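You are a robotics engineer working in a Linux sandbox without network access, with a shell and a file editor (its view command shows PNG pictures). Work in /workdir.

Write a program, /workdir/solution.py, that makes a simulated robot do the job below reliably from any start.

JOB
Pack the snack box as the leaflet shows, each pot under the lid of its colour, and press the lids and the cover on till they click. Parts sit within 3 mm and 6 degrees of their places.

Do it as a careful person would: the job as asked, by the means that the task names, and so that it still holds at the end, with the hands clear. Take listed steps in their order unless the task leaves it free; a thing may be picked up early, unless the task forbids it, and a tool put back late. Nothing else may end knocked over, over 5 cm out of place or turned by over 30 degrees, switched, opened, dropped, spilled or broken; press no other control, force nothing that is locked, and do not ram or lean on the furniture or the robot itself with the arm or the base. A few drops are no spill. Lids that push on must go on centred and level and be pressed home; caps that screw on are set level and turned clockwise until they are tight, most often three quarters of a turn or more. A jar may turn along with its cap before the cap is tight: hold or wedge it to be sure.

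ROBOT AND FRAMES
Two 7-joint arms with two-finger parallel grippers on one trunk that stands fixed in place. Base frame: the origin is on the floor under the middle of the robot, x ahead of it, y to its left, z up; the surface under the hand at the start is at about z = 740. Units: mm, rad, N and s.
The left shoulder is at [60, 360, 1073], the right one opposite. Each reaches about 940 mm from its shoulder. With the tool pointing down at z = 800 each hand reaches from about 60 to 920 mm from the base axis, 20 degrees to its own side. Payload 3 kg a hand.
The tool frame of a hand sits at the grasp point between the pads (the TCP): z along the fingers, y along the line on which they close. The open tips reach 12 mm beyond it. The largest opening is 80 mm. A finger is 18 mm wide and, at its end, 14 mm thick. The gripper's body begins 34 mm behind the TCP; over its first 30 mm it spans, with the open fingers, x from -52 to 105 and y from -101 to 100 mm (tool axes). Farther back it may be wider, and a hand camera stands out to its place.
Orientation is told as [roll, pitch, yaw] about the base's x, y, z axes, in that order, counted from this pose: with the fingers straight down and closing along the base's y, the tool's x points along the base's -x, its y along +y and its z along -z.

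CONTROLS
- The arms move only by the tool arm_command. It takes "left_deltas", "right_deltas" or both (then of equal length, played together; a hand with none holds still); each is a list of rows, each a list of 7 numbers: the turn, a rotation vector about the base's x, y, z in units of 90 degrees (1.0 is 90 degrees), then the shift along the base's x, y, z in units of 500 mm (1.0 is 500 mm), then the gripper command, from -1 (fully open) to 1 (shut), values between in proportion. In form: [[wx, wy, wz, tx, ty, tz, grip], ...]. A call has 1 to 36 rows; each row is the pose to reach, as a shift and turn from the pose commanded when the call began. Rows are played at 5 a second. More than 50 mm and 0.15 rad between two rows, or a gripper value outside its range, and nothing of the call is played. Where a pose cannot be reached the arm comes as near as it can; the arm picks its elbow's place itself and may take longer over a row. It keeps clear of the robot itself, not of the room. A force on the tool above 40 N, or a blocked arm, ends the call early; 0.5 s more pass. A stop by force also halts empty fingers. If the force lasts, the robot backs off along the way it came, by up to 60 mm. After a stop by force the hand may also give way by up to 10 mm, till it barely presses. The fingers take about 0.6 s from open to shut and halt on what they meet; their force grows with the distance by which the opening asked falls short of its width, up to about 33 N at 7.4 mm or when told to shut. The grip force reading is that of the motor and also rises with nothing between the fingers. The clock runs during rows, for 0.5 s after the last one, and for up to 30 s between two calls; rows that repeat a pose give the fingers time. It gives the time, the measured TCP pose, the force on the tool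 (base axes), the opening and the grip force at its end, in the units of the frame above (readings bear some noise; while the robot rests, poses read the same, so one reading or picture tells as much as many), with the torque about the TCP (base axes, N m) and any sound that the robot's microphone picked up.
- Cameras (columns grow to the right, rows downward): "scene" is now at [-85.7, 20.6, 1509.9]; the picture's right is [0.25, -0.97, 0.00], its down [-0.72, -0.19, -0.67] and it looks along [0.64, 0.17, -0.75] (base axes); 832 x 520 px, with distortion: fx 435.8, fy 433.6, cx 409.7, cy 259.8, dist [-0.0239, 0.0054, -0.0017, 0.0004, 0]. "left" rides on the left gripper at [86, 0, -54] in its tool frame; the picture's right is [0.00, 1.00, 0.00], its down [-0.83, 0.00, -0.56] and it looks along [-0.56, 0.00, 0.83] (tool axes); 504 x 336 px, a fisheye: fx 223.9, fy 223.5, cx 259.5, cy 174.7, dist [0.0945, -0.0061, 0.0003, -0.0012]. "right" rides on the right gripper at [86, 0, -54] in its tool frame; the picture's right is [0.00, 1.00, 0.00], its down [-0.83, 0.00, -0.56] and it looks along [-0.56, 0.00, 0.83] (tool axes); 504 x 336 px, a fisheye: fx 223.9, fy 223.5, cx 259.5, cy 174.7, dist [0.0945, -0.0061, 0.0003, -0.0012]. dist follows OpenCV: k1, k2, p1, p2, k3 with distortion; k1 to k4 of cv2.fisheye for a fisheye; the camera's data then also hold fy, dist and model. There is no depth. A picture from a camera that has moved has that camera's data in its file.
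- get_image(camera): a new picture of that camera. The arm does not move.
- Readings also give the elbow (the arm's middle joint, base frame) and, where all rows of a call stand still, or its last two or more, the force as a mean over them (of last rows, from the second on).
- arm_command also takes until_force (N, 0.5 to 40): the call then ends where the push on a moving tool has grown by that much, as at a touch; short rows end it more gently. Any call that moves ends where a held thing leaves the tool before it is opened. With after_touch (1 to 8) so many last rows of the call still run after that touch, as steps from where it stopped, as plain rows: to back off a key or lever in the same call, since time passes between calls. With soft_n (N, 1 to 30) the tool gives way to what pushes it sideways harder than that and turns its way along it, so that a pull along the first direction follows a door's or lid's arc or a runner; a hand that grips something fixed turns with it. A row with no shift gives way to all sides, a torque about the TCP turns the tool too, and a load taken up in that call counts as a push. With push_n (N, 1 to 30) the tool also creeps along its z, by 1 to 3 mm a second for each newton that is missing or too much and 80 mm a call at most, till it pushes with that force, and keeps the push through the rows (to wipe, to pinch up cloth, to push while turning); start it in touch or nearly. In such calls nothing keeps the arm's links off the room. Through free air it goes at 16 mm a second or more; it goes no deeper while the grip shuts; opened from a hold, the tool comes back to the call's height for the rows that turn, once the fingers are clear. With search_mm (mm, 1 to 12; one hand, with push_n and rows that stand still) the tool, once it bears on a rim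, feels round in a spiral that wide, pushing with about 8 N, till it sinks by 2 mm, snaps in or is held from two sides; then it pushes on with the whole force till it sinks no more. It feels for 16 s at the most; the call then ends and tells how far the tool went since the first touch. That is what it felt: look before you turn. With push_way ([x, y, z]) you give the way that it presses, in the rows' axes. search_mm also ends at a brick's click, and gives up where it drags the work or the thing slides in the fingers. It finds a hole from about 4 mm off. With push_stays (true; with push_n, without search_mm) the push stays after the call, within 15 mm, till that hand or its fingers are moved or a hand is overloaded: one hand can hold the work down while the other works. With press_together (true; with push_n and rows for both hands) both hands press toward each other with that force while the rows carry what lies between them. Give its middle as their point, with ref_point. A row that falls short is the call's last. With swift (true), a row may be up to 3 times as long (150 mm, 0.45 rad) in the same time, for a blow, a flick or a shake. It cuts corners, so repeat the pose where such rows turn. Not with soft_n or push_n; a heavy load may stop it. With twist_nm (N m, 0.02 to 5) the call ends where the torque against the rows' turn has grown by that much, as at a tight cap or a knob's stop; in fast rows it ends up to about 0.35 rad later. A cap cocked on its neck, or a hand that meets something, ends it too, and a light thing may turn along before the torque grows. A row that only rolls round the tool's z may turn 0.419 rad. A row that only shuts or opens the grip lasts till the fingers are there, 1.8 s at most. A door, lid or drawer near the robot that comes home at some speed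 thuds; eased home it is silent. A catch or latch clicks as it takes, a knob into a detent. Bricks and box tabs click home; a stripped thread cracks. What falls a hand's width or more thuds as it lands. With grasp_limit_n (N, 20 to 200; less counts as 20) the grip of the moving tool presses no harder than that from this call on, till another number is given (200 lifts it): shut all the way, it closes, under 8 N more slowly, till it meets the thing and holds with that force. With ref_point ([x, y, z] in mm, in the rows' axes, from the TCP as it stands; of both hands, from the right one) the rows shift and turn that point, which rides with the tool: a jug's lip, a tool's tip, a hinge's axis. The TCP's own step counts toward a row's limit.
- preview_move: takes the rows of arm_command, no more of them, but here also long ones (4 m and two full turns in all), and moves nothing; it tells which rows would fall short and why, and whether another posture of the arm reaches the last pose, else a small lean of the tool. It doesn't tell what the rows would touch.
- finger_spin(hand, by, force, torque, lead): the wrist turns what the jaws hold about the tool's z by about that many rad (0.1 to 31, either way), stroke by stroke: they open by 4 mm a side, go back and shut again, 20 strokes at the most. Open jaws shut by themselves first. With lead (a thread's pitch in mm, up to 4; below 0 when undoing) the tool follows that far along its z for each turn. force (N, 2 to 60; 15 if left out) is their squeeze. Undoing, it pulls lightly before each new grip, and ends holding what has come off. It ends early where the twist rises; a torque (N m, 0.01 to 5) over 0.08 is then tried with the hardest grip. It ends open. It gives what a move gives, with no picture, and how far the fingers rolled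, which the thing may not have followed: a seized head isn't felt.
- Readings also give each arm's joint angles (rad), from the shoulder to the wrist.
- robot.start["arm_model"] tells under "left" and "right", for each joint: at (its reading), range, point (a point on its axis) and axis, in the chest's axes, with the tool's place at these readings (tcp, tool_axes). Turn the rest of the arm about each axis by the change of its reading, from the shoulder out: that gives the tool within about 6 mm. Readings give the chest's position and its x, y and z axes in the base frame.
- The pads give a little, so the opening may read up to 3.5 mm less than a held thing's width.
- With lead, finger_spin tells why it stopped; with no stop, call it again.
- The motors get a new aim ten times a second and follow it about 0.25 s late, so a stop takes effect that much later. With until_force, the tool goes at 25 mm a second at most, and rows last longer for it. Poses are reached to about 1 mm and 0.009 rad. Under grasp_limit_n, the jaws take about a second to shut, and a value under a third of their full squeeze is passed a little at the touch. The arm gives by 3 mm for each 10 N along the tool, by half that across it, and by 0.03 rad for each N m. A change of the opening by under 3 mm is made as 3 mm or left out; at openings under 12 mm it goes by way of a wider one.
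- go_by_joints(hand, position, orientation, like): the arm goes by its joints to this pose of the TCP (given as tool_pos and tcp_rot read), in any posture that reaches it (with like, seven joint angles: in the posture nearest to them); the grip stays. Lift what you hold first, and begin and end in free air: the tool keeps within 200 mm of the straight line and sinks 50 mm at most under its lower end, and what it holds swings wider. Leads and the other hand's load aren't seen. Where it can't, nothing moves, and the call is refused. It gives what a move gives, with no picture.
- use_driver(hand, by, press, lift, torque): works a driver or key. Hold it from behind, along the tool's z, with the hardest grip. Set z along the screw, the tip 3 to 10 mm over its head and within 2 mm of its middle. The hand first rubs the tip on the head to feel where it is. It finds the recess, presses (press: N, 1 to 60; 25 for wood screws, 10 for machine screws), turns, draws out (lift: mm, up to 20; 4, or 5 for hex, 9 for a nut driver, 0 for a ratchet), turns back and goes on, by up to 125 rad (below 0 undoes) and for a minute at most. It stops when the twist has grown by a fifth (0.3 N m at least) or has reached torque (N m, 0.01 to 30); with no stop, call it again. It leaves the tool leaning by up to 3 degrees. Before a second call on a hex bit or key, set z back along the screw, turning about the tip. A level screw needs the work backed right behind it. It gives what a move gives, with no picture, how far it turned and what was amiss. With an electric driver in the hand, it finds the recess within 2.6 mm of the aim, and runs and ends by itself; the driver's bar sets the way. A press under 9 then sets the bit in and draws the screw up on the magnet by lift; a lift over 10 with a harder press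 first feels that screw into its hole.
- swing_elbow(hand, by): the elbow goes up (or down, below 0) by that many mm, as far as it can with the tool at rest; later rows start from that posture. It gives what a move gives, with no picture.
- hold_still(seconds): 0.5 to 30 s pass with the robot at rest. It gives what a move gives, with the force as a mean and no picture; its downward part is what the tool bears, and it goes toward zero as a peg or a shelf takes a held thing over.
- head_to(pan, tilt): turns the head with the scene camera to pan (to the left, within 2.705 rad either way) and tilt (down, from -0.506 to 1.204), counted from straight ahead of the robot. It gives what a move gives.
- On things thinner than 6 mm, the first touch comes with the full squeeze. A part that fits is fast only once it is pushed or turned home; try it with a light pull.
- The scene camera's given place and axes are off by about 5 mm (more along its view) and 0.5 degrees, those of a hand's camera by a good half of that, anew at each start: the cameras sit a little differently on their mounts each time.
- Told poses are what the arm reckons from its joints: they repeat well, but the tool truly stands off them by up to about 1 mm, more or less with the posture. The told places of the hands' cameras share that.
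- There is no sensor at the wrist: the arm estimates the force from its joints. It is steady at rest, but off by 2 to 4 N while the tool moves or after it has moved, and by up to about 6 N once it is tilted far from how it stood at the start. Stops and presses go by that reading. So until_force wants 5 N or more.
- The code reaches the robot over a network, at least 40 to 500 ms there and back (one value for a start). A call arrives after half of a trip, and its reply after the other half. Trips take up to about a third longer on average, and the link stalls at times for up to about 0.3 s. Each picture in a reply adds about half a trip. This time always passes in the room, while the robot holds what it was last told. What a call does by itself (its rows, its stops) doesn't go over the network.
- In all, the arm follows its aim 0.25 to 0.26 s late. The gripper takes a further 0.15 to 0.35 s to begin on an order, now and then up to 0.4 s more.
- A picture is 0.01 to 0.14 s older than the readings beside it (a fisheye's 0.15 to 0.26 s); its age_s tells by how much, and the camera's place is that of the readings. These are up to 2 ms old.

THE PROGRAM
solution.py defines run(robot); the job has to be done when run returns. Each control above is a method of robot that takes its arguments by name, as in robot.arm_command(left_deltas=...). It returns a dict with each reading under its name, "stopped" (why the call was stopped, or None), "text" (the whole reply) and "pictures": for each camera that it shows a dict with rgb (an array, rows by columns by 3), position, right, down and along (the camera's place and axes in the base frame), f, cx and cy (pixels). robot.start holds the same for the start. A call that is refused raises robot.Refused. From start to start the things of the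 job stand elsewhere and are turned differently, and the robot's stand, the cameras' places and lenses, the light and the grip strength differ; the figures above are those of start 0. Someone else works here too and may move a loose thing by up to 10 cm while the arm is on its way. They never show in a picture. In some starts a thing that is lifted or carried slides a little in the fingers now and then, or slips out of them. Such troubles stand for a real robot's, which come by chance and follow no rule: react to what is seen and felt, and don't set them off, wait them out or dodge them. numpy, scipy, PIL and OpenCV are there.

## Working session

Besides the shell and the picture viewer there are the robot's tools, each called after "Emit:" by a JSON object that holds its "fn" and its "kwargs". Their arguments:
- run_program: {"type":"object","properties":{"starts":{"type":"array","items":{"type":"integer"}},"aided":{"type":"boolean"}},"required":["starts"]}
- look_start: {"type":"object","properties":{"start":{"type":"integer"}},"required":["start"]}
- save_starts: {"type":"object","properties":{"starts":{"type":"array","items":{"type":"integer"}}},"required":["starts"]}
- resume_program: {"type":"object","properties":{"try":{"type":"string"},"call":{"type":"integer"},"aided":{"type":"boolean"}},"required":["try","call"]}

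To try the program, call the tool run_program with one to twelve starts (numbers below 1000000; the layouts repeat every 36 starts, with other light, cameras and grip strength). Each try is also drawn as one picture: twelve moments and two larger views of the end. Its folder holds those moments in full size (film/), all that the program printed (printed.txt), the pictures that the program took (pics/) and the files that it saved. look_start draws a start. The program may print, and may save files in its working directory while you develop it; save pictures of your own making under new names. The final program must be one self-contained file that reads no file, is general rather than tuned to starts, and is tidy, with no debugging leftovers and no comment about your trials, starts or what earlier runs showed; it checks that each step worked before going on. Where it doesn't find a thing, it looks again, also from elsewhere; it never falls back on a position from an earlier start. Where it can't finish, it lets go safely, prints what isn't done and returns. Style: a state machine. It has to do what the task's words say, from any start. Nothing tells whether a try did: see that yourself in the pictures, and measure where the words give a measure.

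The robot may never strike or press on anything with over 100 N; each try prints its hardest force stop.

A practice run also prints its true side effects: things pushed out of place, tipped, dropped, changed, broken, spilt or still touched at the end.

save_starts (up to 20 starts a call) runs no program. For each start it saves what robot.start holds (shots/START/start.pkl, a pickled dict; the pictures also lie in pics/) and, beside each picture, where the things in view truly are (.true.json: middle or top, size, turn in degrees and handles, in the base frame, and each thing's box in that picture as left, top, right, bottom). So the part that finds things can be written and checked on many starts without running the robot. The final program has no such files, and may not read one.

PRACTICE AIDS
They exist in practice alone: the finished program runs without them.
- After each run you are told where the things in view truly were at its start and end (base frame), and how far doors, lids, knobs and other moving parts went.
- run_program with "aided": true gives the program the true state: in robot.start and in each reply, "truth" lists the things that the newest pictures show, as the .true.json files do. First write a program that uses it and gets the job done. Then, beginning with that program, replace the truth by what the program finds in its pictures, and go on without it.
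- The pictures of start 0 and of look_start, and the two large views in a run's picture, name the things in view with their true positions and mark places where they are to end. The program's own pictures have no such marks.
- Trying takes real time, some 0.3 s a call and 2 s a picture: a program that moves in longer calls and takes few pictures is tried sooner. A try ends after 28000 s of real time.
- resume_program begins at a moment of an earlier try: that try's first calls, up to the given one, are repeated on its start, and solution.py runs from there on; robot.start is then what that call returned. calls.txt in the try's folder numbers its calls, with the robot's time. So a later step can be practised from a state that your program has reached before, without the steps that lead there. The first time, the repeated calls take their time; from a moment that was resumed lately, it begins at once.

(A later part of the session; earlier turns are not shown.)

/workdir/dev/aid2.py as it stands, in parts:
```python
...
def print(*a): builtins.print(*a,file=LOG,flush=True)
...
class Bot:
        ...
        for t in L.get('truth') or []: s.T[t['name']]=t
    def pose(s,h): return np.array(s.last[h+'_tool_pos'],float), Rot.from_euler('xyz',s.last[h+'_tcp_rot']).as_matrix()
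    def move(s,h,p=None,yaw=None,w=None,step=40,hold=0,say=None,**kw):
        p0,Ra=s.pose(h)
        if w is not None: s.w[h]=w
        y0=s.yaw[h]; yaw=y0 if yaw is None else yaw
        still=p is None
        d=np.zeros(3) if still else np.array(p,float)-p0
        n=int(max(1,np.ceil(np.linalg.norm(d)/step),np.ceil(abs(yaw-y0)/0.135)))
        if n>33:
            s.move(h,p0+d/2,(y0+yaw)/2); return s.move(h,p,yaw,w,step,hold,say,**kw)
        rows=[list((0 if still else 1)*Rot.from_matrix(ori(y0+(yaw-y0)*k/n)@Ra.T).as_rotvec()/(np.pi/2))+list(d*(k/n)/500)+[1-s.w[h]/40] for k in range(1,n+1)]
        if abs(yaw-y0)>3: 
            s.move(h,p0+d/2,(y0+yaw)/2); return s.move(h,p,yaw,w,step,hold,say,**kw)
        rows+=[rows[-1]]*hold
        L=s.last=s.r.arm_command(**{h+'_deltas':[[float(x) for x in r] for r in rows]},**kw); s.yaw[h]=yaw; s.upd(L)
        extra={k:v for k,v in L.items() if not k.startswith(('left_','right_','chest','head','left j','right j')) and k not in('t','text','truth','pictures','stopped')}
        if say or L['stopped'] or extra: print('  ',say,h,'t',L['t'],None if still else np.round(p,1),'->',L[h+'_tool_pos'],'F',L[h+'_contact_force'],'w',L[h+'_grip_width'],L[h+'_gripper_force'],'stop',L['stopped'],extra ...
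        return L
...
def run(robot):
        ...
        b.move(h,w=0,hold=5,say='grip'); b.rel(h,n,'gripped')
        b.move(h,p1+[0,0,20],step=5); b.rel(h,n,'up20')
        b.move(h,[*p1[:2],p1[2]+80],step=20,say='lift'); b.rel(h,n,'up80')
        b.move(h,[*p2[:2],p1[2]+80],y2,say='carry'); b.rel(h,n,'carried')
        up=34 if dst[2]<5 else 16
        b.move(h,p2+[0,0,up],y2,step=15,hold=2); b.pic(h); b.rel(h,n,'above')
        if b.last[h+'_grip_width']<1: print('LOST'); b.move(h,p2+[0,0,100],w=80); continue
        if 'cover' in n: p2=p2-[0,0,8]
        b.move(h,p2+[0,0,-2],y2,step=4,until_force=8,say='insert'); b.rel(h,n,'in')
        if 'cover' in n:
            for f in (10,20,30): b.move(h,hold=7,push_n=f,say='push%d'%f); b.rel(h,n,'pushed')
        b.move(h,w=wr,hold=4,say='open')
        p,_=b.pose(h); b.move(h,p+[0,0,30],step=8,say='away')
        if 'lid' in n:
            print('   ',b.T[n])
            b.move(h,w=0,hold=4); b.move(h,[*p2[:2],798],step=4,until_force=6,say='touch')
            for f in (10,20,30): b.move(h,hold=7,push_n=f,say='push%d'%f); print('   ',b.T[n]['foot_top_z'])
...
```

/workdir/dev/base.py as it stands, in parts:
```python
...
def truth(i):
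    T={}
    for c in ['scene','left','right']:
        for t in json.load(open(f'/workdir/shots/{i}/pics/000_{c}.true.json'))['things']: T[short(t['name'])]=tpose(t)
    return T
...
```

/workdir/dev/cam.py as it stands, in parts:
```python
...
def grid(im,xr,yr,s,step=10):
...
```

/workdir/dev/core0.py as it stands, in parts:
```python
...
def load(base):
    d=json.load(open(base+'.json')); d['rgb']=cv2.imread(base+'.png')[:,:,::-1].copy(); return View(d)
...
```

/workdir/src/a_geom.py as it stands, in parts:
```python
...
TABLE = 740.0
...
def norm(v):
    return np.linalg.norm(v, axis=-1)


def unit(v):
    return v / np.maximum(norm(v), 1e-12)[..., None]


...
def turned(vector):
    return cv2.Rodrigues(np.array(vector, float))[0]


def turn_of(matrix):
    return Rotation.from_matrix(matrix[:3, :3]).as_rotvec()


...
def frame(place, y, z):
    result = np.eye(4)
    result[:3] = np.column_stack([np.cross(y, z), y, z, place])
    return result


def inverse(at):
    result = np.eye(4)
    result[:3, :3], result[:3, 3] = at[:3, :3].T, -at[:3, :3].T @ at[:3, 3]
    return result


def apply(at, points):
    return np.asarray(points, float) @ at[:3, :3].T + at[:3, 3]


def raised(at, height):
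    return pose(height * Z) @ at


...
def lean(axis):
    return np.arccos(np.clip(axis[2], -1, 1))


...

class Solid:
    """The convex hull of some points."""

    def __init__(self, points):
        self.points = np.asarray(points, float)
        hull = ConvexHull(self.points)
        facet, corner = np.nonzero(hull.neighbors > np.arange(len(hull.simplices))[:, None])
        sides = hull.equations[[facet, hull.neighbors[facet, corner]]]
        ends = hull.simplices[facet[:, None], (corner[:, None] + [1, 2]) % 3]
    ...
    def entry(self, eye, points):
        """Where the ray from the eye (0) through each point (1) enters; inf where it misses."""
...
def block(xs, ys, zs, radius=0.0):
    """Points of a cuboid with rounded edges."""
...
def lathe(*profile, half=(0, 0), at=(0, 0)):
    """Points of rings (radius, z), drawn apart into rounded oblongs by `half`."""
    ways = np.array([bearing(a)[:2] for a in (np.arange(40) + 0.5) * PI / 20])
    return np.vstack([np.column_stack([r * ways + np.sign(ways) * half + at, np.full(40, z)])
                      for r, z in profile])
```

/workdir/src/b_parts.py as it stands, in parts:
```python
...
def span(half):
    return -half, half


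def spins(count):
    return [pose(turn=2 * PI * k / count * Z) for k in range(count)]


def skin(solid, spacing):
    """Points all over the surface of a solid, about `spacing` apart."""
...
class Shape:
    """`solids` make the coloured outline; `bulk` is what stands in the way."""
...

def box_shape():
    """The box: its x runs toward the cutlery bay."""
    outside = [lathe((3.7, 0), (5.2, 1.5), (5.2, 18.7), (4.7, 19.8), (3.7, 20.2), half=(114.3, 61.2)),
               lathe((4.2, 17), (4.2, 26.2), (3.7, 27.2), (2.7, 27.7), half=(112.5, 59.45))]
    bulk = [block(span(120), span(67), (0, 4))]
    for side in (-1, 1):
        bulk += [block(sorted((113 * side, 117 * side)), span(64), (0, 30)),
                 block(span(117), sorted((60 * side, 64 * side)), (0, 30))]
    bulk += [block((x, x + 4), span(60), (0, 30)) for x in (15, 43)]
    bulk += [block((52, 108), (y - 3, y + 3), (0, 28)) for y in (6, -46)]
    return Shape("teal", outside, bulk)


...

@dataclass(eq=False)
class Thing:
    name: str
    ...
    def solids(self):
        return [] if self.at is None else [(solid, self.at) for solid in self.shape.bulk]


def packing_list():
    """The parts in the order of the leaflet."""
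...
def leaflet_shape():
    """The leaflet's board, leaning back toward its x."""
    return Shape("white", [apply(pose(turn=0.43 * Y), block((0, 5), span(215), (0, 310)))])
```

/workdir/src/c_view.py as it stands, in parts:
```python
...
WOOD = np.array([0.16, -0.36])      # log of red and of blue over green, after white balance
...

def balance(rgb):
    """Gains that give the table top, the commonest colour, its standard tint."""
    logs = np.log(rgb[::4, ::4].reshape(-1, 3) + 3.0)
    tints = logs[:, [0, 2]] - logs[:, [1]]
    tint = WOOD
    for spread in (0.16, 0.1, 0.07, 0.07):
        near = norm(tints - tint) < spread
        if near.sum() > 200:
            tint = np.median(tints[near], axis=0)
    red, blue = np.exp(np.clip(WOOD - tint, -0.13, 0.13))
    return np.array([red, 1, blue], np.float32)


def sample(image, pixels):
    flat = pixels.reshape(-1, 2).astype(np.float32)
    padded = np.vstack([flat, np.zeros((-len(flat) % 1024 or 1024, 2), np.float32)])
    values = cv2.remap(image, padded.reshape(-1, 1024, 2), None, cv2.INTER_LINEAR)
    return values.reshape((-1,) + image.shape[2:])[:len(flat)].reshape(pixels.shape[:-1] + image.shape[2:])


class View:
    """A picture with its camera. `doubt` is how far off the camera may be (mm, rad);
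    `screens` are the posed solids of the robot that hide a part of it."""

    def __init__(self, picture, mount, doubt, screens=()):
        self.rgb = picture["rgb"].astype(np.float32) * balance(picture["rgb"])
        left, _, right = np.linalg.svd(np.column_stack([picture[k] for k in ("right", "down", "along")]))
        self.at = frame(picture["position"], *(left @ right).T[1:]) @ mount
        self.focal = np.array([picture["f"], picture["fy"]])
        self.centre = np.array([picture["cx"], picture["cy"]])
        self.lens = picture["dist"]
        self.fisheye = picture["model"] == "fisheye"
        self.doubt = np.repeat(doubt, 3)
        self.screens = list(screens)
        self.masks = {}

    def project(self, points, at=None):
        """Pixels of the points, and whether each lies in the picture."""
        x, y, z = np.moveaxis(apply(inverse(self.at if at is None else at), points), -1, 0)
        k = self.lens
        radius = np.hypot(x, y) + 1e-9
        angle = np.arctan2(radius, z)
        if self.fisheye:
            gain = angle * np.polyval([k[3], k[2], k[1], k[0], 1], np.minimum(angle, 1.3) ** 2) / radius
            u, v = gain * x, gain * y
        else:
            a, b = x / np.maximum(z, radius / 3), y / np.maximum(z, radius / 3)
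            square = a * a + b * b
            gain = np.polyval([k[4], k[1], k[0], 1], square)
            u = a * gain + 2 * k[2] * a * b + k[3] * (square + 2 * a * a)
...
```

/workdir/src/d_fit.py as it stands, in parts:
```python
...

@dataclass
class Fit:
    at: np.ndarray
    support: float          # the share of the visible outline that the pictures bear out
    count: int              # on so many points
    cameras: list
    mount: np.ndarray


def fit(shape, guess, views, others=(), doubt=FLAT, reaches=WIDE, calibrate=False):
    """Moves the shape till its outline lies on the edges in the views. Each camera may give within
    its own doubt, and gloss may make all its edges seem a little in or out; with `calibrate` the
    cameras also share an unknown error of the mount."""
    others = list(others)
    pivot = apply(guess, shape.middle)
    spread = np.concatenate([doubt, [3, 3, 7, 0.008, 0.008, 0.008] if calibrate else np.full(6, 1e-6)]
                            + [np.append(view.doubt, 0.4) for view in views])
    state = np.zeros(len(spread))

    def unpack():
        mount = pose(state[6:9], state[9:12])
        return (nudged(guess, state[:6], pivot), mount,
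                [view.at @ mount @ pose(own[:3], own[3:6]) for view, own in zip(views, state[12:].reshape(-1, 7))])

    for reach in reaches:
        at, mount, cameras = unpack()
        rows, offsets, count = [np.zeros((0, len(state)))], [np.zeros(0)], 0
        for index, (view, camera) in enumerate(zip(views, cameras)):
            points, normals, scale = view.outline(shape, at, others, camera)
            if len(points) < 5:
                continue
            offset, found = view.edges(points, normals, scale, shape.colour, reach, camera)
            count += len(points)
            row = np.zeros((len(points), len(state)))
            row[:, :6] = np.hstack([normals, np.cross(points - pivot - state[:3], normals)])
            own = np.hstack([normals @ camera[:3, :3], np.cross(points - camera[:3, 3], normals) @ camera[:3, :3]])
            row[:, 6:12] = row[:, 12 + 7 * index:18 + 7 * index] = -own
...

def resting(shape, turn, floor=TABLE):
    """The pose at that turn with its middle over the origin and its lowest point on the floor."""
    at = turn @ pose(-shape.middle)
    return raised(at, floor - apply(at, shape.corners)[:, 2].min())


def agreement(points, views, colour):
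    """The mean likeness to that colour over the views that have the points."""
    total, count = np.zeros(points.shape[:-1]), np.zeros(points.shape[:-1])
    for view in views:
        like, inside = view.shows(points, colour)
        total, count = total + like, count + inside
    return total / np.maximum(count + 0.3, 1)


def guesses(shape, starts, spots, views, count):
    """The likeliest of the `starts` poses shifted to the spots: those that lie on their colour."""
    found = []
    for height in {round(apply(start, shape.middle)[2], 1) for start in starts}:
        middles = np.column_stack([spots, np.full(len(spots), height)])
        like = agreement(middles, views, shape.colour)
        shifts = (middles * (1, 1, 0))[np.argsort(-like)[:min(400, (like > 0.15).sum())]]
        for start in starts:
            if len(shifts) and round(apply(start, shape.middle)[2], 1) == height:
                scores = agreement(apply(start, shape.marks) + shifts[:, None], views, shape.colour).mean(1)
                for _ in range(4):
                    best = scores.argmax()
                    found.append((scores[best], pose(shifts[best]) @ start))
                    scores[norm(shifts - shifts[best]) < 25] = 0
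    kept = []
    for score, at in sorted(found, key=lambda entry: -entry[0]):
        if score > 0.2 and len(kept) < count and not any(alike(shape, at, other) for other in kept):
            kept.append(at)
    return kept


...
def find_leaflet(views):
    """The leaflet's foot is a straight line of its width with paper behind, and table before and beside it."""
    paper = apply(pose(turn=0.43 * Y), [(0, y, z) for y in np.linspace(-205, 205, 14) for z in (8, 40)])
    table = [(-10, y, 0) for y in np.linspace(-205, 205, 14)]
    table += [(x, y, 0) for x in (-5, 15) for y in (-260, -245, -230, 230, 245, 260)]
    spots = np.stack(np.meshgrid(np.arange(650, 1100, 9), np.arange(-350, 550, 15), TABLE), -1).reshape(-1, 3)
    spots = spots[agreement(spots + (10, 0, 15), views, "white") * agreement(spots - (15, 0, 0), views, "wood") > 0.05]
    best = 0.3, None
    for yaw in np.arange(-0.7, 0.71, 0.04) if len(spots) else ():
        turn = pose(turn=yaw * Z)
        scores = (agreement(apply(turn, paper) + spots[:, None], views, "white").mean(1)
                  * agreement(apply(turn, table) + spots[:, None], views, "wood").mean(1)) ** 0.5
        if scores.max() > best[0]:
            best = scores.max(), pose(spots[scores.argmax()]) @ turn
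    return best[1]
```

View /workdir/v/a.png

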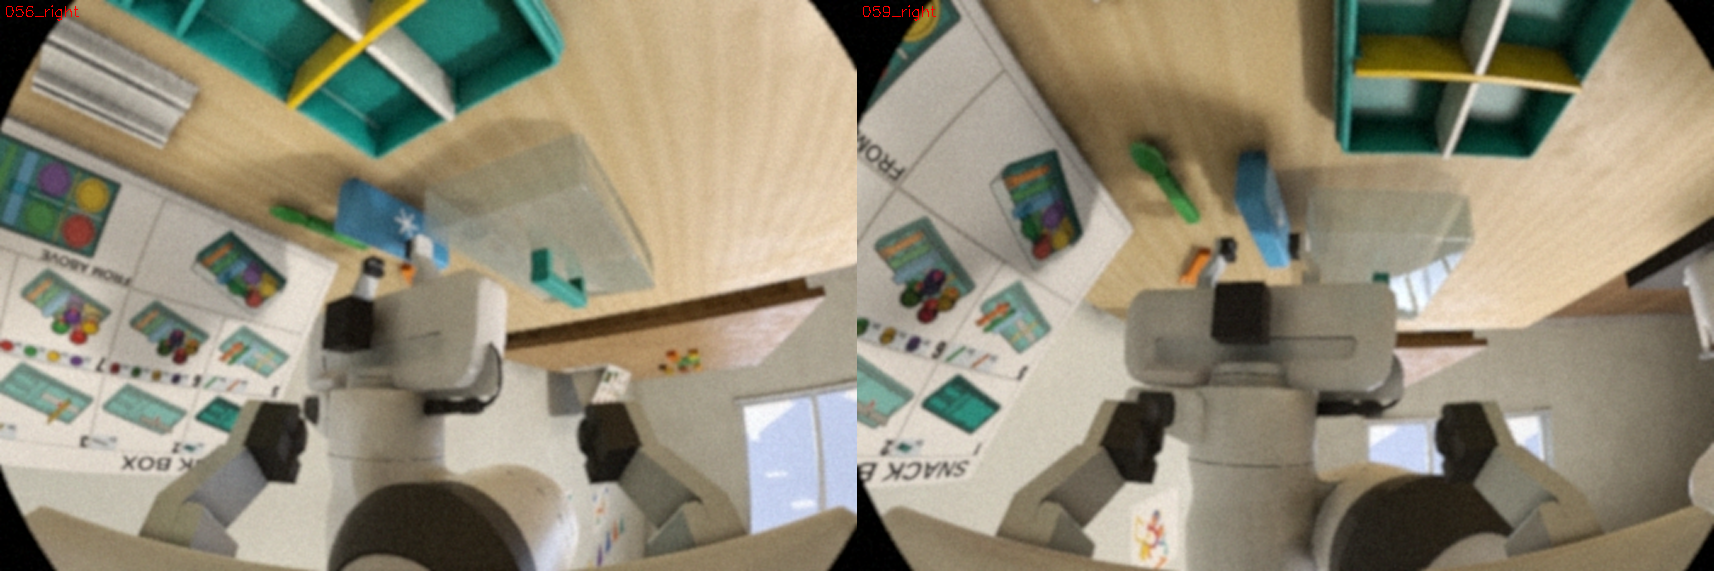

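```bash
cd /workdir; python3 - <<'E'
s=open('src/c_view.py').read()
a=s.index('def balance'); b=s.index('def sample')
s=s[:a]+s[b:]
s=s.replace('''    def __init__(self, picture, mount, doubt, screens=()):
        self.rgb = picture["rgb"].astype(np.float32) * balance(picture["rgb"])
''','''    def __init__(self, picture, mount, doubt, gains=None, screens=()):
        self.rgb = picture["rgb"].astype(np.float32)
''').replace('''        self.masks = {}

''','''        self.masks = {}
        self.gains = self.balance() if gains is None else gains
        self.rgb *= self.gains

    def balance(self):
        """Gains that give the table top its standard tint."""
        pixels, inside = self.project(grid((380, 800), (-400, 500), 8, TABLE))
        logs = np.log(sample(cv2.blur(self.rgb, (3, 3)), pixels[inside]) + 3)
        tints = logs[:, [0, 2]] - logs[:, [1]]
        crowd = (norm(tints[::20, None] - tints[::4]) < 0.06).sum(1) * (norm(tints[::20] - WOOD) < 0.3)
        tint = tints[::20][(crowd * np.exp(-3 * tints[::20, 1])).argmax()]
        red, blue = np.exp(WOOD - np.median(tints[norm(tints - tint) < 0.09], axis=0))
        return np.array([red, 1, blue], np.float32)

''')
open('src/c_view.py','w').write(s)
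s=open('src/a_geom.py').read()
s=s.replace('''class Solid:''','''def grid(xs, ys, step, z=0.0):
    return np.stack(np.meshgrid(np.arange(*xs, step), np.arange(*ys, step), z), -1).reshape(-1, 3)


class Solid:''')
open('src/a_geom.py','w').write(s)
s=open('src/d_fit.py').read()
s=s.replace("np.stack(np.meshgrid(np.arange(650, 1100, 9), np.arange(-350, 550, 15), TABLE), -1).reshape(-1, 3)","grid((650, 1100), (-350, 550), 11, TABLE)")
s=s.replace("middles = np.column_stack([spots, np.full(len(spots), height)])","middles = spots + height * Z")
open('src/d_fit.py','w').write(s)
E
cd dev; cat > t.py <<'E'
exec(open('base.py').read())
t0=time.time(); P=packing_list(); box=Thing('box',box_shape()); print(time.time()-t0,[(p.name,len(p.shape.skin),len(p.shape.solids[0].planes)) for p in P[:6]+P[-2:]])
LF=pickle.load(open('leaflets.pkl','rb')); G=[]
for i in range(0,36):
    st=pickle.load(open(f'/workdir/shots/{i}/start.pkl','rb')); T=truth(i)
    V=[View(st['pictures'][c],np.eye(4),(5,0.009) if c=='scene' else (3,0.005)) for c in('scene','left','right')]; G+=[np.log(v.gains) for v in V]
    spots=grid((300,1000),(-600,700),6); q=apply(inverse(LF[i]),spots); spots=spots[(q[:,0]<0)|(abs(q[:,1])>215)]
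    msg=[]; t0=time.time()
    for p in [box]+P:
        n=1 if p.kind and p.kind.round else 24
        starts=[resting(p.shape,s,TABLE+4*('divider' in p.name)) for s in spins(n)[:12 if p.kind is None or len(p.kind.twins) in(2,4) else 24]]
        g=guesses(p.shape,starts,spots,V,6)
        rank=[k for k,a in enumerate(g) if norm(a[:2,3]-T[p.name][:2,3])<22 and (n==1 or abs(a[:3,0]@T[p.name][:3,0])>0.95)]
        if not rank or rank[0]>0: msg.append((p.name,rank[0] if rank else None))
    print(i,'%.1f'%(time.time()-t0),msg)
print(np.percentile(G,[0,2,50,98,100],axis=0).round(2).T)
E
python3 t.py
```

```text
0.17967677116394043 [('white divider', 198, 246), ('yellow divider', 198, 246), ('ice pack', 308, 246), ('spoon', 146, 246), ('fork', 174, 246), ('red pot', 388, 82), ('purple lid', 156, 82), ('cover', 1848, 246)]
0 0.7 [('white divider', None), ('spoon', None), ('red lid', 1), ('cover', None)]
1 0.6 [('white divider', None), ('yellow divider', 3), ('spoon', None), ('cover', None)]
2 0.7 [('white divider', None), ('yellow divider', 1), ('spoon', None), ('red lid', 1), ('cover', None)]
3 0.6 [('white divider', None), ('yellow divider', None), ('spoon', 5), ('red lid', 1), ('green lid', 1), ('yellow lid', 1), ('purple lid', 1), ('cover', None)]
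4 0.7 [('white divider', None), ('spoon', None), ('cover', None)]
5 0.7 [('white divider', None), ('spoon', None), ('cover', None)]
6 0.7 [('white divider', None), ('cover', None)]
7 0.7 [('white divider', None), ('spoon', None), ('purple pot', 1), ('cover', None)]
8 0.7 [('white divider', None), ('purple lid', 1), ('cover', None)]
9 0.7 [('white divider', None), ('purple lid', 1), ('cover', None)]
10 0.8 [('white divider', None), ('fork', None), ('red lid', 1), ('cover', None)]
11 0.7 [('white divider', None), ('yellow divider', 2), ('cover', None)]
12 0.7 [('white divider', None), ('spoon', None), ('purple lid', 1), ('cover', None)]
13 0.7 [('white divider', None), ('yellow divider', 5), ('spoon', None), ('yellow lid', 1), ('cover', None)]
14 0.7 [('white divider', None), ('yellow divider', None), ('spoon', None), ('red lid', 1), ('purple lid', 1), ('cover', None)]
15 0.6 [('cover', None)]
16 0.6 [('white divider', None), ('green pot', 1), ('cover', None)]
17 0.6 [('white divider', None), ('yellow divider', None), ('ice pack', 2), ('green pot', 1), ('red lid', 1), ('cover', None)]
18 0.7 [('white divider', None), ('fork', 2), ('cover', None)]
19 0.6 [('white divider', None), ('red lid', 1), ('purple lid', 1), ('cover', None)]
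20 0.6 [('white divider', None), ('fork', None), ('cover', None)]
21 0.6 [('white divider', None), ('yellow divider', None), ('spoon', None), ('green lid', 1), ('cover', None)]
22 0.7 [('white divider', 3), ('purple lid', 1), ('cover', None)]
23 0.6 [('white divider', None), ('yellow divider', None), ('cover', None)]
24 0.6 [('white divider', None), ('yellow divider', 2), ('cover', None)]
25 0.6 [('white divider', None), ('yellow divider', 2), ('purple lid', 1), ('cover', None)]
26 0.6 [('white divider', None), ('yellow divider', None), ('spoon', None), ('red pot', 1), ('yellow lid', 1), ('cover', None)]
27 0.6 [('white divider', None), ('purple lid', 1), ('cover', None)]
28 0.6 [('white divider', None), ('yellow lid', 1), ('purple lid', 1), ('cover', None)]
29 0.6 [('white divider', None), ('cover', None)]
30 0.6 [('white divider', None), ('yellow divider', 3), ('cover', None)]
31 0.6 [('white divider', None), ('cover', None)]
32 0.7 [('white divider', None), ('red lid', 1), ('green lid', 1), ('yellow lid', 2), ('cover', None)]
33 0.6 [('white divider', None), ('spoon', None), ('cover', None)]
34 0.6 [('box', 2), ('white divider', None), ('yellow divider', 3), ('purple pot', 1), ('cover', None)]
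35 0.6 [('white divider', None), ('red lid', 1), ('green lid', 1), ('yellow lid', 1), ('cover', None)]
[[-0.24 -0.07  0.01  0.07  0.08]
 [ 0.    0.    0.    0.    0.  ]
 [-0.13 -0.11 -0.01  0.07  0.11]]
```

```bash
cd /workdir; python3 - <<'E'
s=open('src/b_parts.py').read()
a=s.index('@dataclass\nclass Kind'); b=s.index('@dataclass(eq=False)\nclass Thing')
s=s[:a]+'''@dataclass
class Rest:
    """A way in which a part can lie, its long axis along x, and how it is gripped then."""
    turn: np.ndarray
    pads: float             # height of the middle of the pads
    width: float            # between the pads
    alongs: tuple = (0,)    # where along x it may be gripped, best first


@dataclass
class Kind:
    """How a sort of part is handled. Its long axis is its x, and upright it stands on z = 0."""
    rests: list             # upright first
    twins: list             # turns that leave it the same
    entry: float            # how far above its seat it comes to the mouth
    round: bool = False
    clicks: bool = False


def bar_rests(upright, on_side, alongs):
    return [Rest(pose(turn=quarters * PI / 2 * X), *grip, alongs)
            for quarters, grip in ((0, upright), (2, upright), (1, on_side), (3, on_side))]


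OVER = pose(turn=PI * X)
HALF_TURNS = spins(2) + [raised(spin @ OVER, 46.1) for spin in spins(2)]
DIVIDER = Kind(bar_rests((23, 4), (4, 30), (0, 16, -16, 34, -34, 48, -48)), spins(2), 31)
ICE = Kind(bar_rests((39, 22.5), (14, 46), (0, 20, -20, 42, -42))[::2], HALF_TURNS, 27)
CUTLERY = Kind(bar_rests((11.5, 14), (11.5, 12), (-16, -24, -6, -34, -46, 8)), spins(1), 8)
POT = Kind([Rest(pose(), 41, 54), Rest(OVER, 34, 48), Rest(pose(turn=1.69 * Y), 25, 52, (9, -9))],
           spins(24), 31, round=True)
LID = Kind([Rest(pose(), 10.5, 55.5), Rest(OVER, 10.5, 55.5)], spins(24), 7, round=True, clicks=True)
COVER = Kind([Rest(pose(), 66, 18)], spins(2), 36, clicks=True)


'''+s[b:]
s=s.replace('''def box_shape():''','''def resting(shape, turn, floor=TABLE):
    """The pose at that turn with its middle over the origin and its lowest point on the floor."""
    at = turn @ pose(-shape.middle)
    return raised(at, floor - apply(at, shape.corners)[:, 2].min())


def box_shape():''')
s+='''

def drainer_shape():
    return Shape("white", [block(span(50), span(35), (0, 13))])
'''
open('src/b_parts.py','w').write(s)
s=open('src/d_fit.py').read()
a=s.index('def resting'); b=s.index('def agreement')
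open('src/d_fit.py','w').write(s[:a]+s[b:])
E
cat > src/e_arm.py <<'E'


# ---------------------------------------------------------------- the arms

TIP = Solid(block(span(9), (0, 14), (-1, 12)))
SHANK = Solid(np.vstack([block(span(9), (0, 14), (-5, -1)), block(span(10), (8, 24), (-21, -20)),
                         block(span(10), (8, 30), (-35, -34))]))
PALM = Solid(block(span(21), span(102), (-105, -34)))
HOUSINGS = [Solid(block((-53, -20), span(18), (-79, -41))), Solid(block((20, 112), span(14), (-100, -58))),
            Solid(block((74, 112), span(14), (-81, -46))), Solid(lathe((50, -105), (50, -250)))]
FINGER_SKIN = np.vstack([skin(TIP, 4.5), skin(SHANK, 6)])
BODY_SKIN = np.vstack([skin(PALM, 17)] + [skin(solid, 12) for solid in HOUSINGS[:3]] + [skin(HOUSINGS[3], 35)])


def finger_poses(opening):
    return [spin @ pose(opening / 2 * Y) for spin in spins(2)]


def hand_skin(opening):
    return np.vstack([BODY_SKIN] + [apply(at, FINGER_SKIN) for at in finger_poses(opening)])


def hand_solids(at, opening):
    return ([(solid, at @ finger) for finger in finger_poses(opening) for solid in (TIP, SHANK)]
            + [(solid, at) for solid in [PALM] + HOUSINGS])


class Reach:
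    """What one arm can reach. The twist is the turn of its last joint."""

    def __init__(self, side):
        self.side = side
        self.sign = 1 if side == "left" else -1
        self.shoulder = np.array([60, 360 * self.sign, 1073])
        self.park = pose((400, 520 * self.sign, 1000), PI * Y)

    def outward(self, place, axis):
        way = place - 207 * axis - self.shoulder
        way = unit(way - (way @ axis) * axis)
        return turned(axis * self.sign * PI / 4) @ way, way

    def twist(self, at):
        zero = self.outward(at[:3, 3], at[:3, 2])[0]
        return np.arctan2(at[:3, 0] @ np.cross(at[:3, 2], zero), -at[:3, 0] @ zero)

    def posed(self, place, axis, twist):
        x = -turned(-axis * twist) @ self.outward(place, axis)[0]
        return frame(place, np.cross(axis, x), axis)

    def slack(self, at):
        """How far the arm is from being stretched out; negative where the pose is out of reach."""
        if abs(self.twist(at)) > 2.68:
            return -1
        wrist = at[:3, 3] - 207 * at[:3, 2] - 88 * self.outward(at[:3, 3], at[:3, 2])[1]
        return 715 - norm(wrist - self.shoulder)

    def path(self, start, goal, step):
        """Poses up to `step` apart on a straight line, turning the way that the wrist allows."""
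        swing = np.cross(start[:3, 2], goal[:3, 2])
        swing = unit(swing) * np.arctan2(norm(swing), start[:3, 2] @ goal[:3, 2])
        twists = self.twist(start), self.twist(goal)
        count = int(norm(goal[:3, 3] - start[:3, 3]) / step) + 1
        while True:
            poses = [self.posed((1 - s) * start[:3, 3] + s * goal[:3, 3], turned(s * swing) @ start[:3, 2],
                                (1 - s) * twists[0] + s * twists[1]) for s in np.linspace(0, 1, count + 1)]
            turn = max(norm(turn_of(inverse(a) @ b)) for a, b in zip(poses, poses[1:]))
            if turn < 0.13 or count > 80:
                return poses[1:]
            count = int(count * turn / 0.125) + 1


class Arm(Reach):
    """One arm with its gripper and camera. Both arms share the newest readings."""

    def __init__(self, robot, side, readings):
        super().__init__(side)
        self.robot, self.readings = robot, readings
        self.opening = 80.0
        self.stop = None
        self.clicked = False
        self.eye = inverse(self.at) @ camera_pose(robot.start["pictures"][side])
        self.mount, self.doubt, self.gains = np.eye(4), (3, 0.006), None

    @property
    def at(self):
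        at = pose(self.readings[self.side + "_tool_pos"])
        at[:3, :3] = Rotation.from_euler("xyz", self.readings[self.side + "_tcp_rot"]).as_matrix() * (-1, 1, -1)
        return at

    @property
    def width(self):
        return self.readings[self.side + "_grip_width"]

    @property
    def force(self):
        return np.array(self.readings[self.side + "_contact_force"])

    def rows(self, base, poses):
        rows = [[*turn_of(at @ inverse(base)) / (PI / 2), *(at - base)[:3, 3] / 500, 1 - self.opening / 40]
                for at in poses]
        return {self.side + "_deltas": np.array(rows).tolist()}

    def play(self, poses, **options):
        """Goes through the poses, counted from where the tool stands. True if nothing stopped it."""
        base, poses = self.at, list(poses)
        while poses:
            count = len(list(itertools.takewhile(lambda at: norm(turn_of(at @ inverse(base))) < 2.8, poses[:36])))
            reply = self.robot.arm_command(**self.rows(base, poses[:count]), **options)
            self.readings.update(reply)
            self.stop = reply["stopped"]
            self.clicked |= "snap" in str(reply.get("heard"))
            if self.stop:
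                return False
            base, poses = poses[count - 1], poses[count:]
        return True

    def move(self, *stops, step=35, feel=None):
        """Goes by the stops and comes to rest; with `feel` it ends at a touch of so many newtons."""
        poses = [self.at]
        for stop in stops:
            poses += self.path(poses[-1], stop, step)
        return self.play(poses[1:] + poses[-1:] * 2, **({"until_force": feel} if feel else {}))

    def shift(self, by, step=10, feel=None):
        return self.move(pose(by) @ self.at, step=step, feel=feel)

    def open(self, opening, aside=0.0):
        """Sets the fingers (0 shuts them), while the tool goes `aside` along their line."""
        self.opening = float(np.clip(opening, 0, 80))
        return self.play([self.at] * 2 + [self.at @ pose(aside * Y)] * 4)

    def look(self):
        picture = self.robot.get_image(camera=self.side)["pictures"][self.side]
        tool = camera_pose(picture) @ inverse(self.eye)
        view = View(picture, self.mount, self.doubt, self.gains, hand_solids(tool, self.width - 2)[:5])
        view.tool, self.gains = tool, view.gains
        return view

    def facing(self, target, distance, yaw, tilt=0.0):
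        """The tool pose at which the camera has the target that far off, in the middle of its picture."""
        tool = pose(turn=yaw * Z) @ pose(turn=(PI + tilt) * Y)
        return pose(target - apply(tool @ self.eye, distance * Z)) @ tool
E
python3 - <<'E'
s=open('/workdir/src/c_view.py').read()
s=s.replace('''class View:''','''def camera_pose(picture):
    left, _, right = np.linalg.svd(np.column_stack([picture[key] for key in ("right", "down", "along")]))
    return frame(picture["position"], *(left @ right).T[1:])


class View:''')
s=s.replace('''        left, _, right = np.linalg.svd(np.column_stack([picture[k] for k in ("right", "down", "along")]))
        self.at = frame(picture["position"], *(left @ right).T[1:]) @ mount
''','''        self.at = camera_pose(picture) @ mount
        self.tool = None
''')
open('/workdir/src/c_view.py','w').write(s)
E
cat > src/f_plan.py <<'E'


# ---------------------------------------------------------------- planning

PITCHES = (0, 0.26, -0.26, 0.52, -0.52, 0.75, -0.75)


@dataclass(eq=False)
class Grasp:
    tool: np.ndarray        # the tool in the part's frame as the fingers come down
    held: np.ndarray        # and once they have shut and drawn the part into line
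    width: float
    openings: tuple         # roomiest first
    cost: float
    plain: bool             # straight from above on the upright part


def grasps_of(part):
    """The ways to grip a part, leaving out those that its twins give."""
    kind, result = part.kind, []
    for rest in kind.rests:
        back = inverse(resting(part.shape, rest.turn, 0))
        floor = 1.0 if rest.pads < 5 else 2.0
        slants = [(0, 0)]
        if kind is DIVIDER and rest.width < 5:
            slants += [(0, 0.12), (0, -0.12), (0, 0.24), (0, -0.24)]
        elif kind in (ICE, CUTLERY):
            slants += [(0.45, 0), (-0.45, 0), (0.8, 0), (-0.8, 0)]
        for (rank, along), pitch, flip, (skew, roll) in itertools.product(
                enumerate(rest.alongs), PITCHES, spins(2), slants):
            if skew and abs(pitch) < 0.5:
                continue
            turn = flip @ pose(turn=(PI + pitch) * Y) @ pose(-3.5 * Z)
            height = max(rest.pads, floor - apply(turn, TIP.points)[:, 2].min())
            if pitch and kind is not LID and height == rest.pads and rest.pads > 20:
                height -= 4
            pads = back @ pose((along, 0, height))
            need = rest.width / np.cos(skew) + 18 * abs(np.tan(skew)) + 30 * abs(roll)
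            result.append(Grasp(pads @ pose(turn=skew * Z + roll * X) @ turn, pads @ turn, rest.width,
                                tuple(min(need + spare, 80) for spare in (22, 14, 8)),
                                0.5 * rank + 4 * abs(pitch) + 10 * abs(skew) + 30 * abs(roll),
                                rest is kind.rests[0] and not skew and (not pitch or kind is DIVIDER)))
    return result


def twin_of(grasp, twin):
    return Grasp(twin @ grasp.tool, twin @ grasp.held, grasp.width, grasp.openings, grasp.cost, grasp.plain)


def cramp(gap, wanted):
    """The cost of having less room than wanted."""
    return 6 * max(0, 1 - gap / wanted) ** 2


@dataclass
class Pick:
    arm: Reach
    grasp: Grasp
    opening: float
    aim: str                # "pack", "stage" (set it down upright within reach) or "turn" (by the other hand)
    cost: float


class World:
    """The things as far as they are known, and the geometry of handling them."""

    def __init__(self, arms):
        self.arms = arms
        self.box = Thing("box", box_shape())
        self.leaflet = Thing("leaflet", leaflet_shape())
        self.drainer = Thing("drainer", drainer_shape())
        self.parts = packing_list()
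        self.things = [self.box, self.leaflet, self.drainer] + self.parts
        self.grasps = {part: grasps_of(part) for part in self.parts}
        self.spots = grid((400, 720), (-420, 561), 35)

    def other(self, arm):
        return next(other for other in self.arms if other is not arm)

    def solids(self, but=None):
        return [pair for thing in self.things if thing is not but for pair in thing.solids()]

    def gap(self, points, but=None):
        """The least distance, up to 30 mm, from the points to any thing but one."""
        least = 30.0
        middle = points.mean(0)
        size = norm(points - middle).max()
        for thing in self.things:
            if thing is not but and thing.at is not None:
                local = apply(inverse(thing.at), middle)
                if any(norm(local - solid.middle) < size + solid.radius + least for solid in thing.shape.bulk):
                    least = solid_gap(points, thing.solids(), least)
        return least

    def room(self, tool, opening, but=None):
        """The hand's least distance from things on its way straight down to that pose."""
        points = apply(tool, hand_skin(opening))
        if points[:, 2].min() < TABLE + 0.5:
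            return -1
        least = self.gap(points, but)
        return least if least < -1 else min([least] + [self.gap(points + up * Z, but) for up in (8, 18, 32, 55)])

    def seat(self, part):
        if part.base is None:
            return self.box.at @ part.seat
        return raised(pose(part.base.at[:3, 3] - apply(self.box.at, part.base.seat[:3, 3])) @ self.box.at, 0) @ part.seat

    def best_seating(self, part, arm, held, width, start):
        """The cost and the twin with which the arm, holding the part so, sets it in best."""
        best = np.inf, None
        for twin in part.kind.twins:
            tool = self.seat(part) @ twin @ held
            if lean(-tool[:3, 2]) < 0.8 and min(arm.slack(tool), arm.slack(raised(tool, 60))) > 5:
                cost = (0.3 * abs(arm.twist(tool) - arm.twist(start)) + 0.25 * arm.twist(tool) ** 2
                        + cramp(arm.slack(tool), 50))
                if cost < best[0]:
                    room = self.room(tool, width + 3, part)
                    if room > -2.5 and cost + cramp(room, 4) < best[0]:
                        best = cost + cramp(room, 4), twin
        return best

    def options(self, part, at, plain=False):
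        """(cost, arm, grasp) for all grasps of the part at that pose that an arm reaches, cheapest first."""
        result = []
        twins = np.array(part.kind.twins)
        for grasp in self.grasps[part]:
            if plain and not grasp.plain:
                continue
            tools = at @ twins @ grasp.tool
            for index in np.flatnonzero((tools[:, 2, 2] < -0.68) & (np.abs(tools[:, 2, 1]) < 0.35)):
                tool = tools[index]
                for arm in self.arms:
                    slack = arm.slack(tool)
                    if slack > 0:
                        cost = (grasp.cost + cramp(slack, 30) + 0.2 * arm.twist(tool) ** 2
                                + 8 * abs(tool[2, 1]) + norm(tool[:3, 3] - arm.shoulder) / 200)
                        result.append((cost, arm, twin_of(grasp, twins[index])))
        return sorted(result, key=lambda option: option[0])

    def opening_for(self, tool, grasp):
        """The cost of the room round that grasp, and the opening that gives most of it."""
        best = np.inf, None
        for opening in grasp.openings:
            room = self.room(tool, opening)
            if room > 1:
                best = min(best, (cramp(room, 7), opening), key=lambda entry: entry[0])
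            if room >= (opening - grasp.openings[-1]) / 2 + 2:
                break
        return best

    def direct_pick(self, part):
        """The best grasp with which one arm takes the part from where it is to its seat."""
        best = None
        for cost, arm, grasp in self.options(part, part.at, plain=True):
            if best and cost > best.cost - 0.5:
                break
            tool = part.at @ grasp.tool
            extra, opening = self.opening_for(tool, grasp)
            if opening:
                cost += extra + self.best_seating(part, arm, grasp.held, grasp.width, tool)[0]
                if cost < (best.cost if best else np.inf):
                    best = Pick(arm, grasp, opening, "pack", cost)
        return best

    def pick(self, part):
        """The best grasp of the part: one that packs it, else one that brings it nearer to that."""
        best = self.direct_pick(part)
        if best and best.cost < 16:
            return best
        for cost, arm, grasp in self.options(part, part.at):
            aim = "stage" if max(-(twin @ grasp.held)[2, 2] for twin in part.kind.twins[::len(part.kind.twins) // 2 or 1]) > 0.6 else "turn"
            cost += 10 if aim == "stage" else 20
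            if best and cost > best.cost:
                break
            extra, opening = self.opening_for(part.at @ grasp.tool, grasp)
            if opening and cost + extra < (best.cost if best else np.inf):
                best = Pick(arm, grasp, opening, aim, cost + extra)
        return best


def solid_gap(points, solids, least=30.0):
    """The least distance, up to `least`, from the points to the posed solids."""
    for solid, at in solids:
        local = apply(inverse(at), points)
        reach = max(least, 0)
        local = local[((local > solid.low - reach) & (local < solid.high + reach)).all(1)]
        if len(local):
            least = min(least, solid.gap(local).min())
    return least
E
sed -i 's/^@dataclass\nclass Kind/X/' src/b_parts.py; python3 - <<'E'
s=open('/workdir/src/b_parts.py').read()
s=s.replace('@dataclass\nclass Kind','@dataclass(eq=False)\nclass Kind')
open('/workdir/src/b_parts.py','w').write(s)
E
cd dev; cat > plan36.py <<'E'
exec(open('base.py').read())
LF=pickle.load(open('leaflets.pkl','rb')); A=[Reach('left'),Reach('right')]; W=World(A); print(len(hand_skin(40)),{p.name:len(g) for p,g in W.grasps.items()})
def desc(pk,at):
    t=at@pk.grasp.tool; sk=np.degrees(norm(turn_of(inverse(pk.grasp.held)@pk.grasp.tool)))
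    return f"{pk.aim} {pk.arm.side[0]} c{pk.cost:.0f} lean{np.degrees(lean(-t[:3,2])):.0f} sk{sk:.0f} x{pk.grasp.held[0,3]:.0f} slack{pk.arm.slack(t):.0f} room{W.room(t,pk.opening):.0f}"
for i in map(int,sys.argv[1:]) if sys.argv[1:] else range(36):
    T=truth(i); t0=time.time(); msg=[]
    T.setdefault('drainer',pose((T['white divider'][:3,3]+T['yellow divider'][:3,3])/2-4*Z,turn_of(T['white divider'])))
    for t in W.things: t.at=T.get(t.name)
    W.leaflet.at=LF[i]
    for p in W.parts:
        pk=W.pick(p)
        if pk is None: msg.append(p.name+': NONE')
        elif pk.aim!='pack' or pk.cost>11: msg.append(p.name+': '+desc(pk,p.at))
        p.at=W.seat(p)
    print(i,'%.0fs'%(time.time()-t0),' | '.join(msg),flush=True)
E
python3 plan36.py
```

```text
< truncated: earlier output is in /tmp/bash_jobs.1000/04202423ef1e/stdout >
on: pack l c16 lean0 sk0 x-16 slack139 room11 | fork: stage l c17 lean30 sk0 x-14 slack31 room11 | purple pot: pack r c11 lean0 sk0 x-0 slack39 room11 | green lid: pack r c13 lean0 sk0 x-0 slack39 room11 | purple lid: pack r c11 lean0 sk0 x0 slack309 room11
5 42s spoon: NONE | red lid: stage r c14 lean0 sk0 x0 slack116 room11 | green lid: pack l c12 lean0 sk0 x0 slack77 room11 | purple lid: pack r c11 lean0 sk0 x0 slack285 room11
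6 21s spoon: stage l c14 lean0 sk0 x-16 slack189 room5 | green lid: pack r c13 lean0 sk0 x-0 slack20 room11
7 21s spoon: stage l c14 lean0 sk0 x-16 slack115 room11 | purple pot: pack r c11 lean0 sk0 x-0 slack28 room11 | red lid: stage r c15 lean15 sk0 x0 slack32 room11 | green lid: stage r c15 lean15 sk0 x-1 slack29 room11 | purple lid: pack r c11 lean0 sk0 x-0 slack306 room11
8 16s spoon: stage l c18 lean30 sk0 x-26 slack21 room11 | purple pot: pack r c11 lean0 sk0 x0 slack98 room11 | green lid: stage r c15 lean15 sk0 x-0 slack30 room11 | purple lid: NONE
9 27s spoon: stage l c29 lean43 sk46 x-22 slack15 room6 | purple pot: pack r c13 lean0 sk0 x0 slack291 room11 | green lid: pack r c12 lean0 sk0 x-0 slack146 room11 | purple lid: pack l c12 lean0 sk0 x-0 slack105 room11
10 34s spoon: stage l c21 lean30 sk26 x-18 slack64 room6 | red lid: stage r c13 lean0 sk0 x-0 slack318 room11 | green lid: pack r c13 lean0 sk0 x0 slack178 room11 | purple lid: pack r c12 lean0 sk0 x0 slack81 room11
11 26s spoon: stage l c14 lean0 sk0 x-16 slack208 room5 | fork: stage l c17 lean15 sk0 x-47 slack108 room8 | green lid: pack r c12 lean0 sk0 x-0 slack99 room8 | purple lid: pack r c12 lean0 sk0 x-0 slack227 room11
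12 33s spoon: stage l c14 lean0 sk0 x-16 slack217 room5 | green lid: pack r c12 lean0 sk0 x0 slack123 room11 | yellow lid: stage r c18 lean30 sk0 x-1 slack26 room4 | purple lid: pack r c12 lean0 sk0 x-0 slack273 room11
13 27s yellow divider: pack l c15 lean7 sk7 x-48 slack23 room3 | spoon: stage l c24 lean43 sk26 x-19 slack12 room9 | purple pot: pack r c14 lean0 sk0 x-0 slack12 room11 | purple lid: pack r c12 lean0 sk0 x0 slack282 room11
14 26s spoon: stage l c16 lean0 sk0 x-16 slack16 room11 | green lid: pack r c12 lean0 sk0 x-0 slack130 room11 | purple lid: pack r c12 lean0 sk0 x-0 slack153 room11
15 31s spoon: stage l c15 lean0 sk0 x-16 slack23 room11 | fork: stage l c14 lean0 sk0 x-16 slack183 room5 | green lid: pack r c11 lean0 sk0 x-0 slack286 room11 | purple lid: pack r c12 lean0 sk0 x-0 slack114 room11
16 23s spoon: pack l c15 lean0 sk0 x-16 slack158 room5 | purple pot: pack r c12 lean0 sk0 x0 slack93 room11 | green lid: pack r c11 lean0 sk0 x0 slack273 room11 | purple lid: pack r c12 lean0 sk0 x0 slack242 room11
17 26s ice pack: stage l c18 lean30 sk0 x-22 slack21 room11 | spoon: stage l c14 lean0 sk0 x-16 slack178 room5 | fork: stage l c19 lean30 sk0 x10 slack23 room10 | red lid: stage r c17 lean30 sk0 x-1 slack22 room11 | green lid: pack r c12 lean0 sk0 x0 slack189 room11 | purple lid: pack r c12 lean0 sk0 x0 slack120 room11
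18 21s spoon: pack l c15 lean0 sk0 x-16 slack104 room11 | red lid: stage r c14 lean0 sk0 x-0 slack118 room11 | green lid: stage l c15 lean15 sk0 x-0 slack38 room11 | yellow lid: stage r c14 lean0 sk0 x-0 slack41 room11 | purple lid: pack l c12 lean0 sk0 x0 slack188 room11
19 20s spoon: stage l c14 lean0 sk0 x-16 slack198 room5 | purple pot: pack r c12 lean0 sk0 x0 slack121 room11 | green lid: pack r c12 lean0 sk0 x-0 slack82 room11 | purple lid: pack r c12 lean0 sk0 x-0 slack226 room11
20 30s spoon: stage l c14 lean0 sk0 x-16 slack117 room5 | red lid: stage r c15 lean15 sk0 x1 slack28 room11 | green lid: pack l c12 lean0 sk0 x-0 slack32 room11 | purple lid: pack r c13 lean0 sk0 x-0 slack89 room11
21 22s yellow divider: NONE | spoon: stage l c15 lean0 sk0 x-16 slack113 room5 | red pot: stage r c16 lean15 sk0 x0 slack23 room11 | yellow pot: stage r c22 lean43 sk0 x1 slack9 room9 | green lid: pack r c12 lean0 sk0 x-0 slack41 room9 | purple lid: pack r c11 lean0 sk0 x0 slack316 room11
Still running in the background as job /tmp/bash_jobs.1000/04202423ef1e (pid 2792).
```

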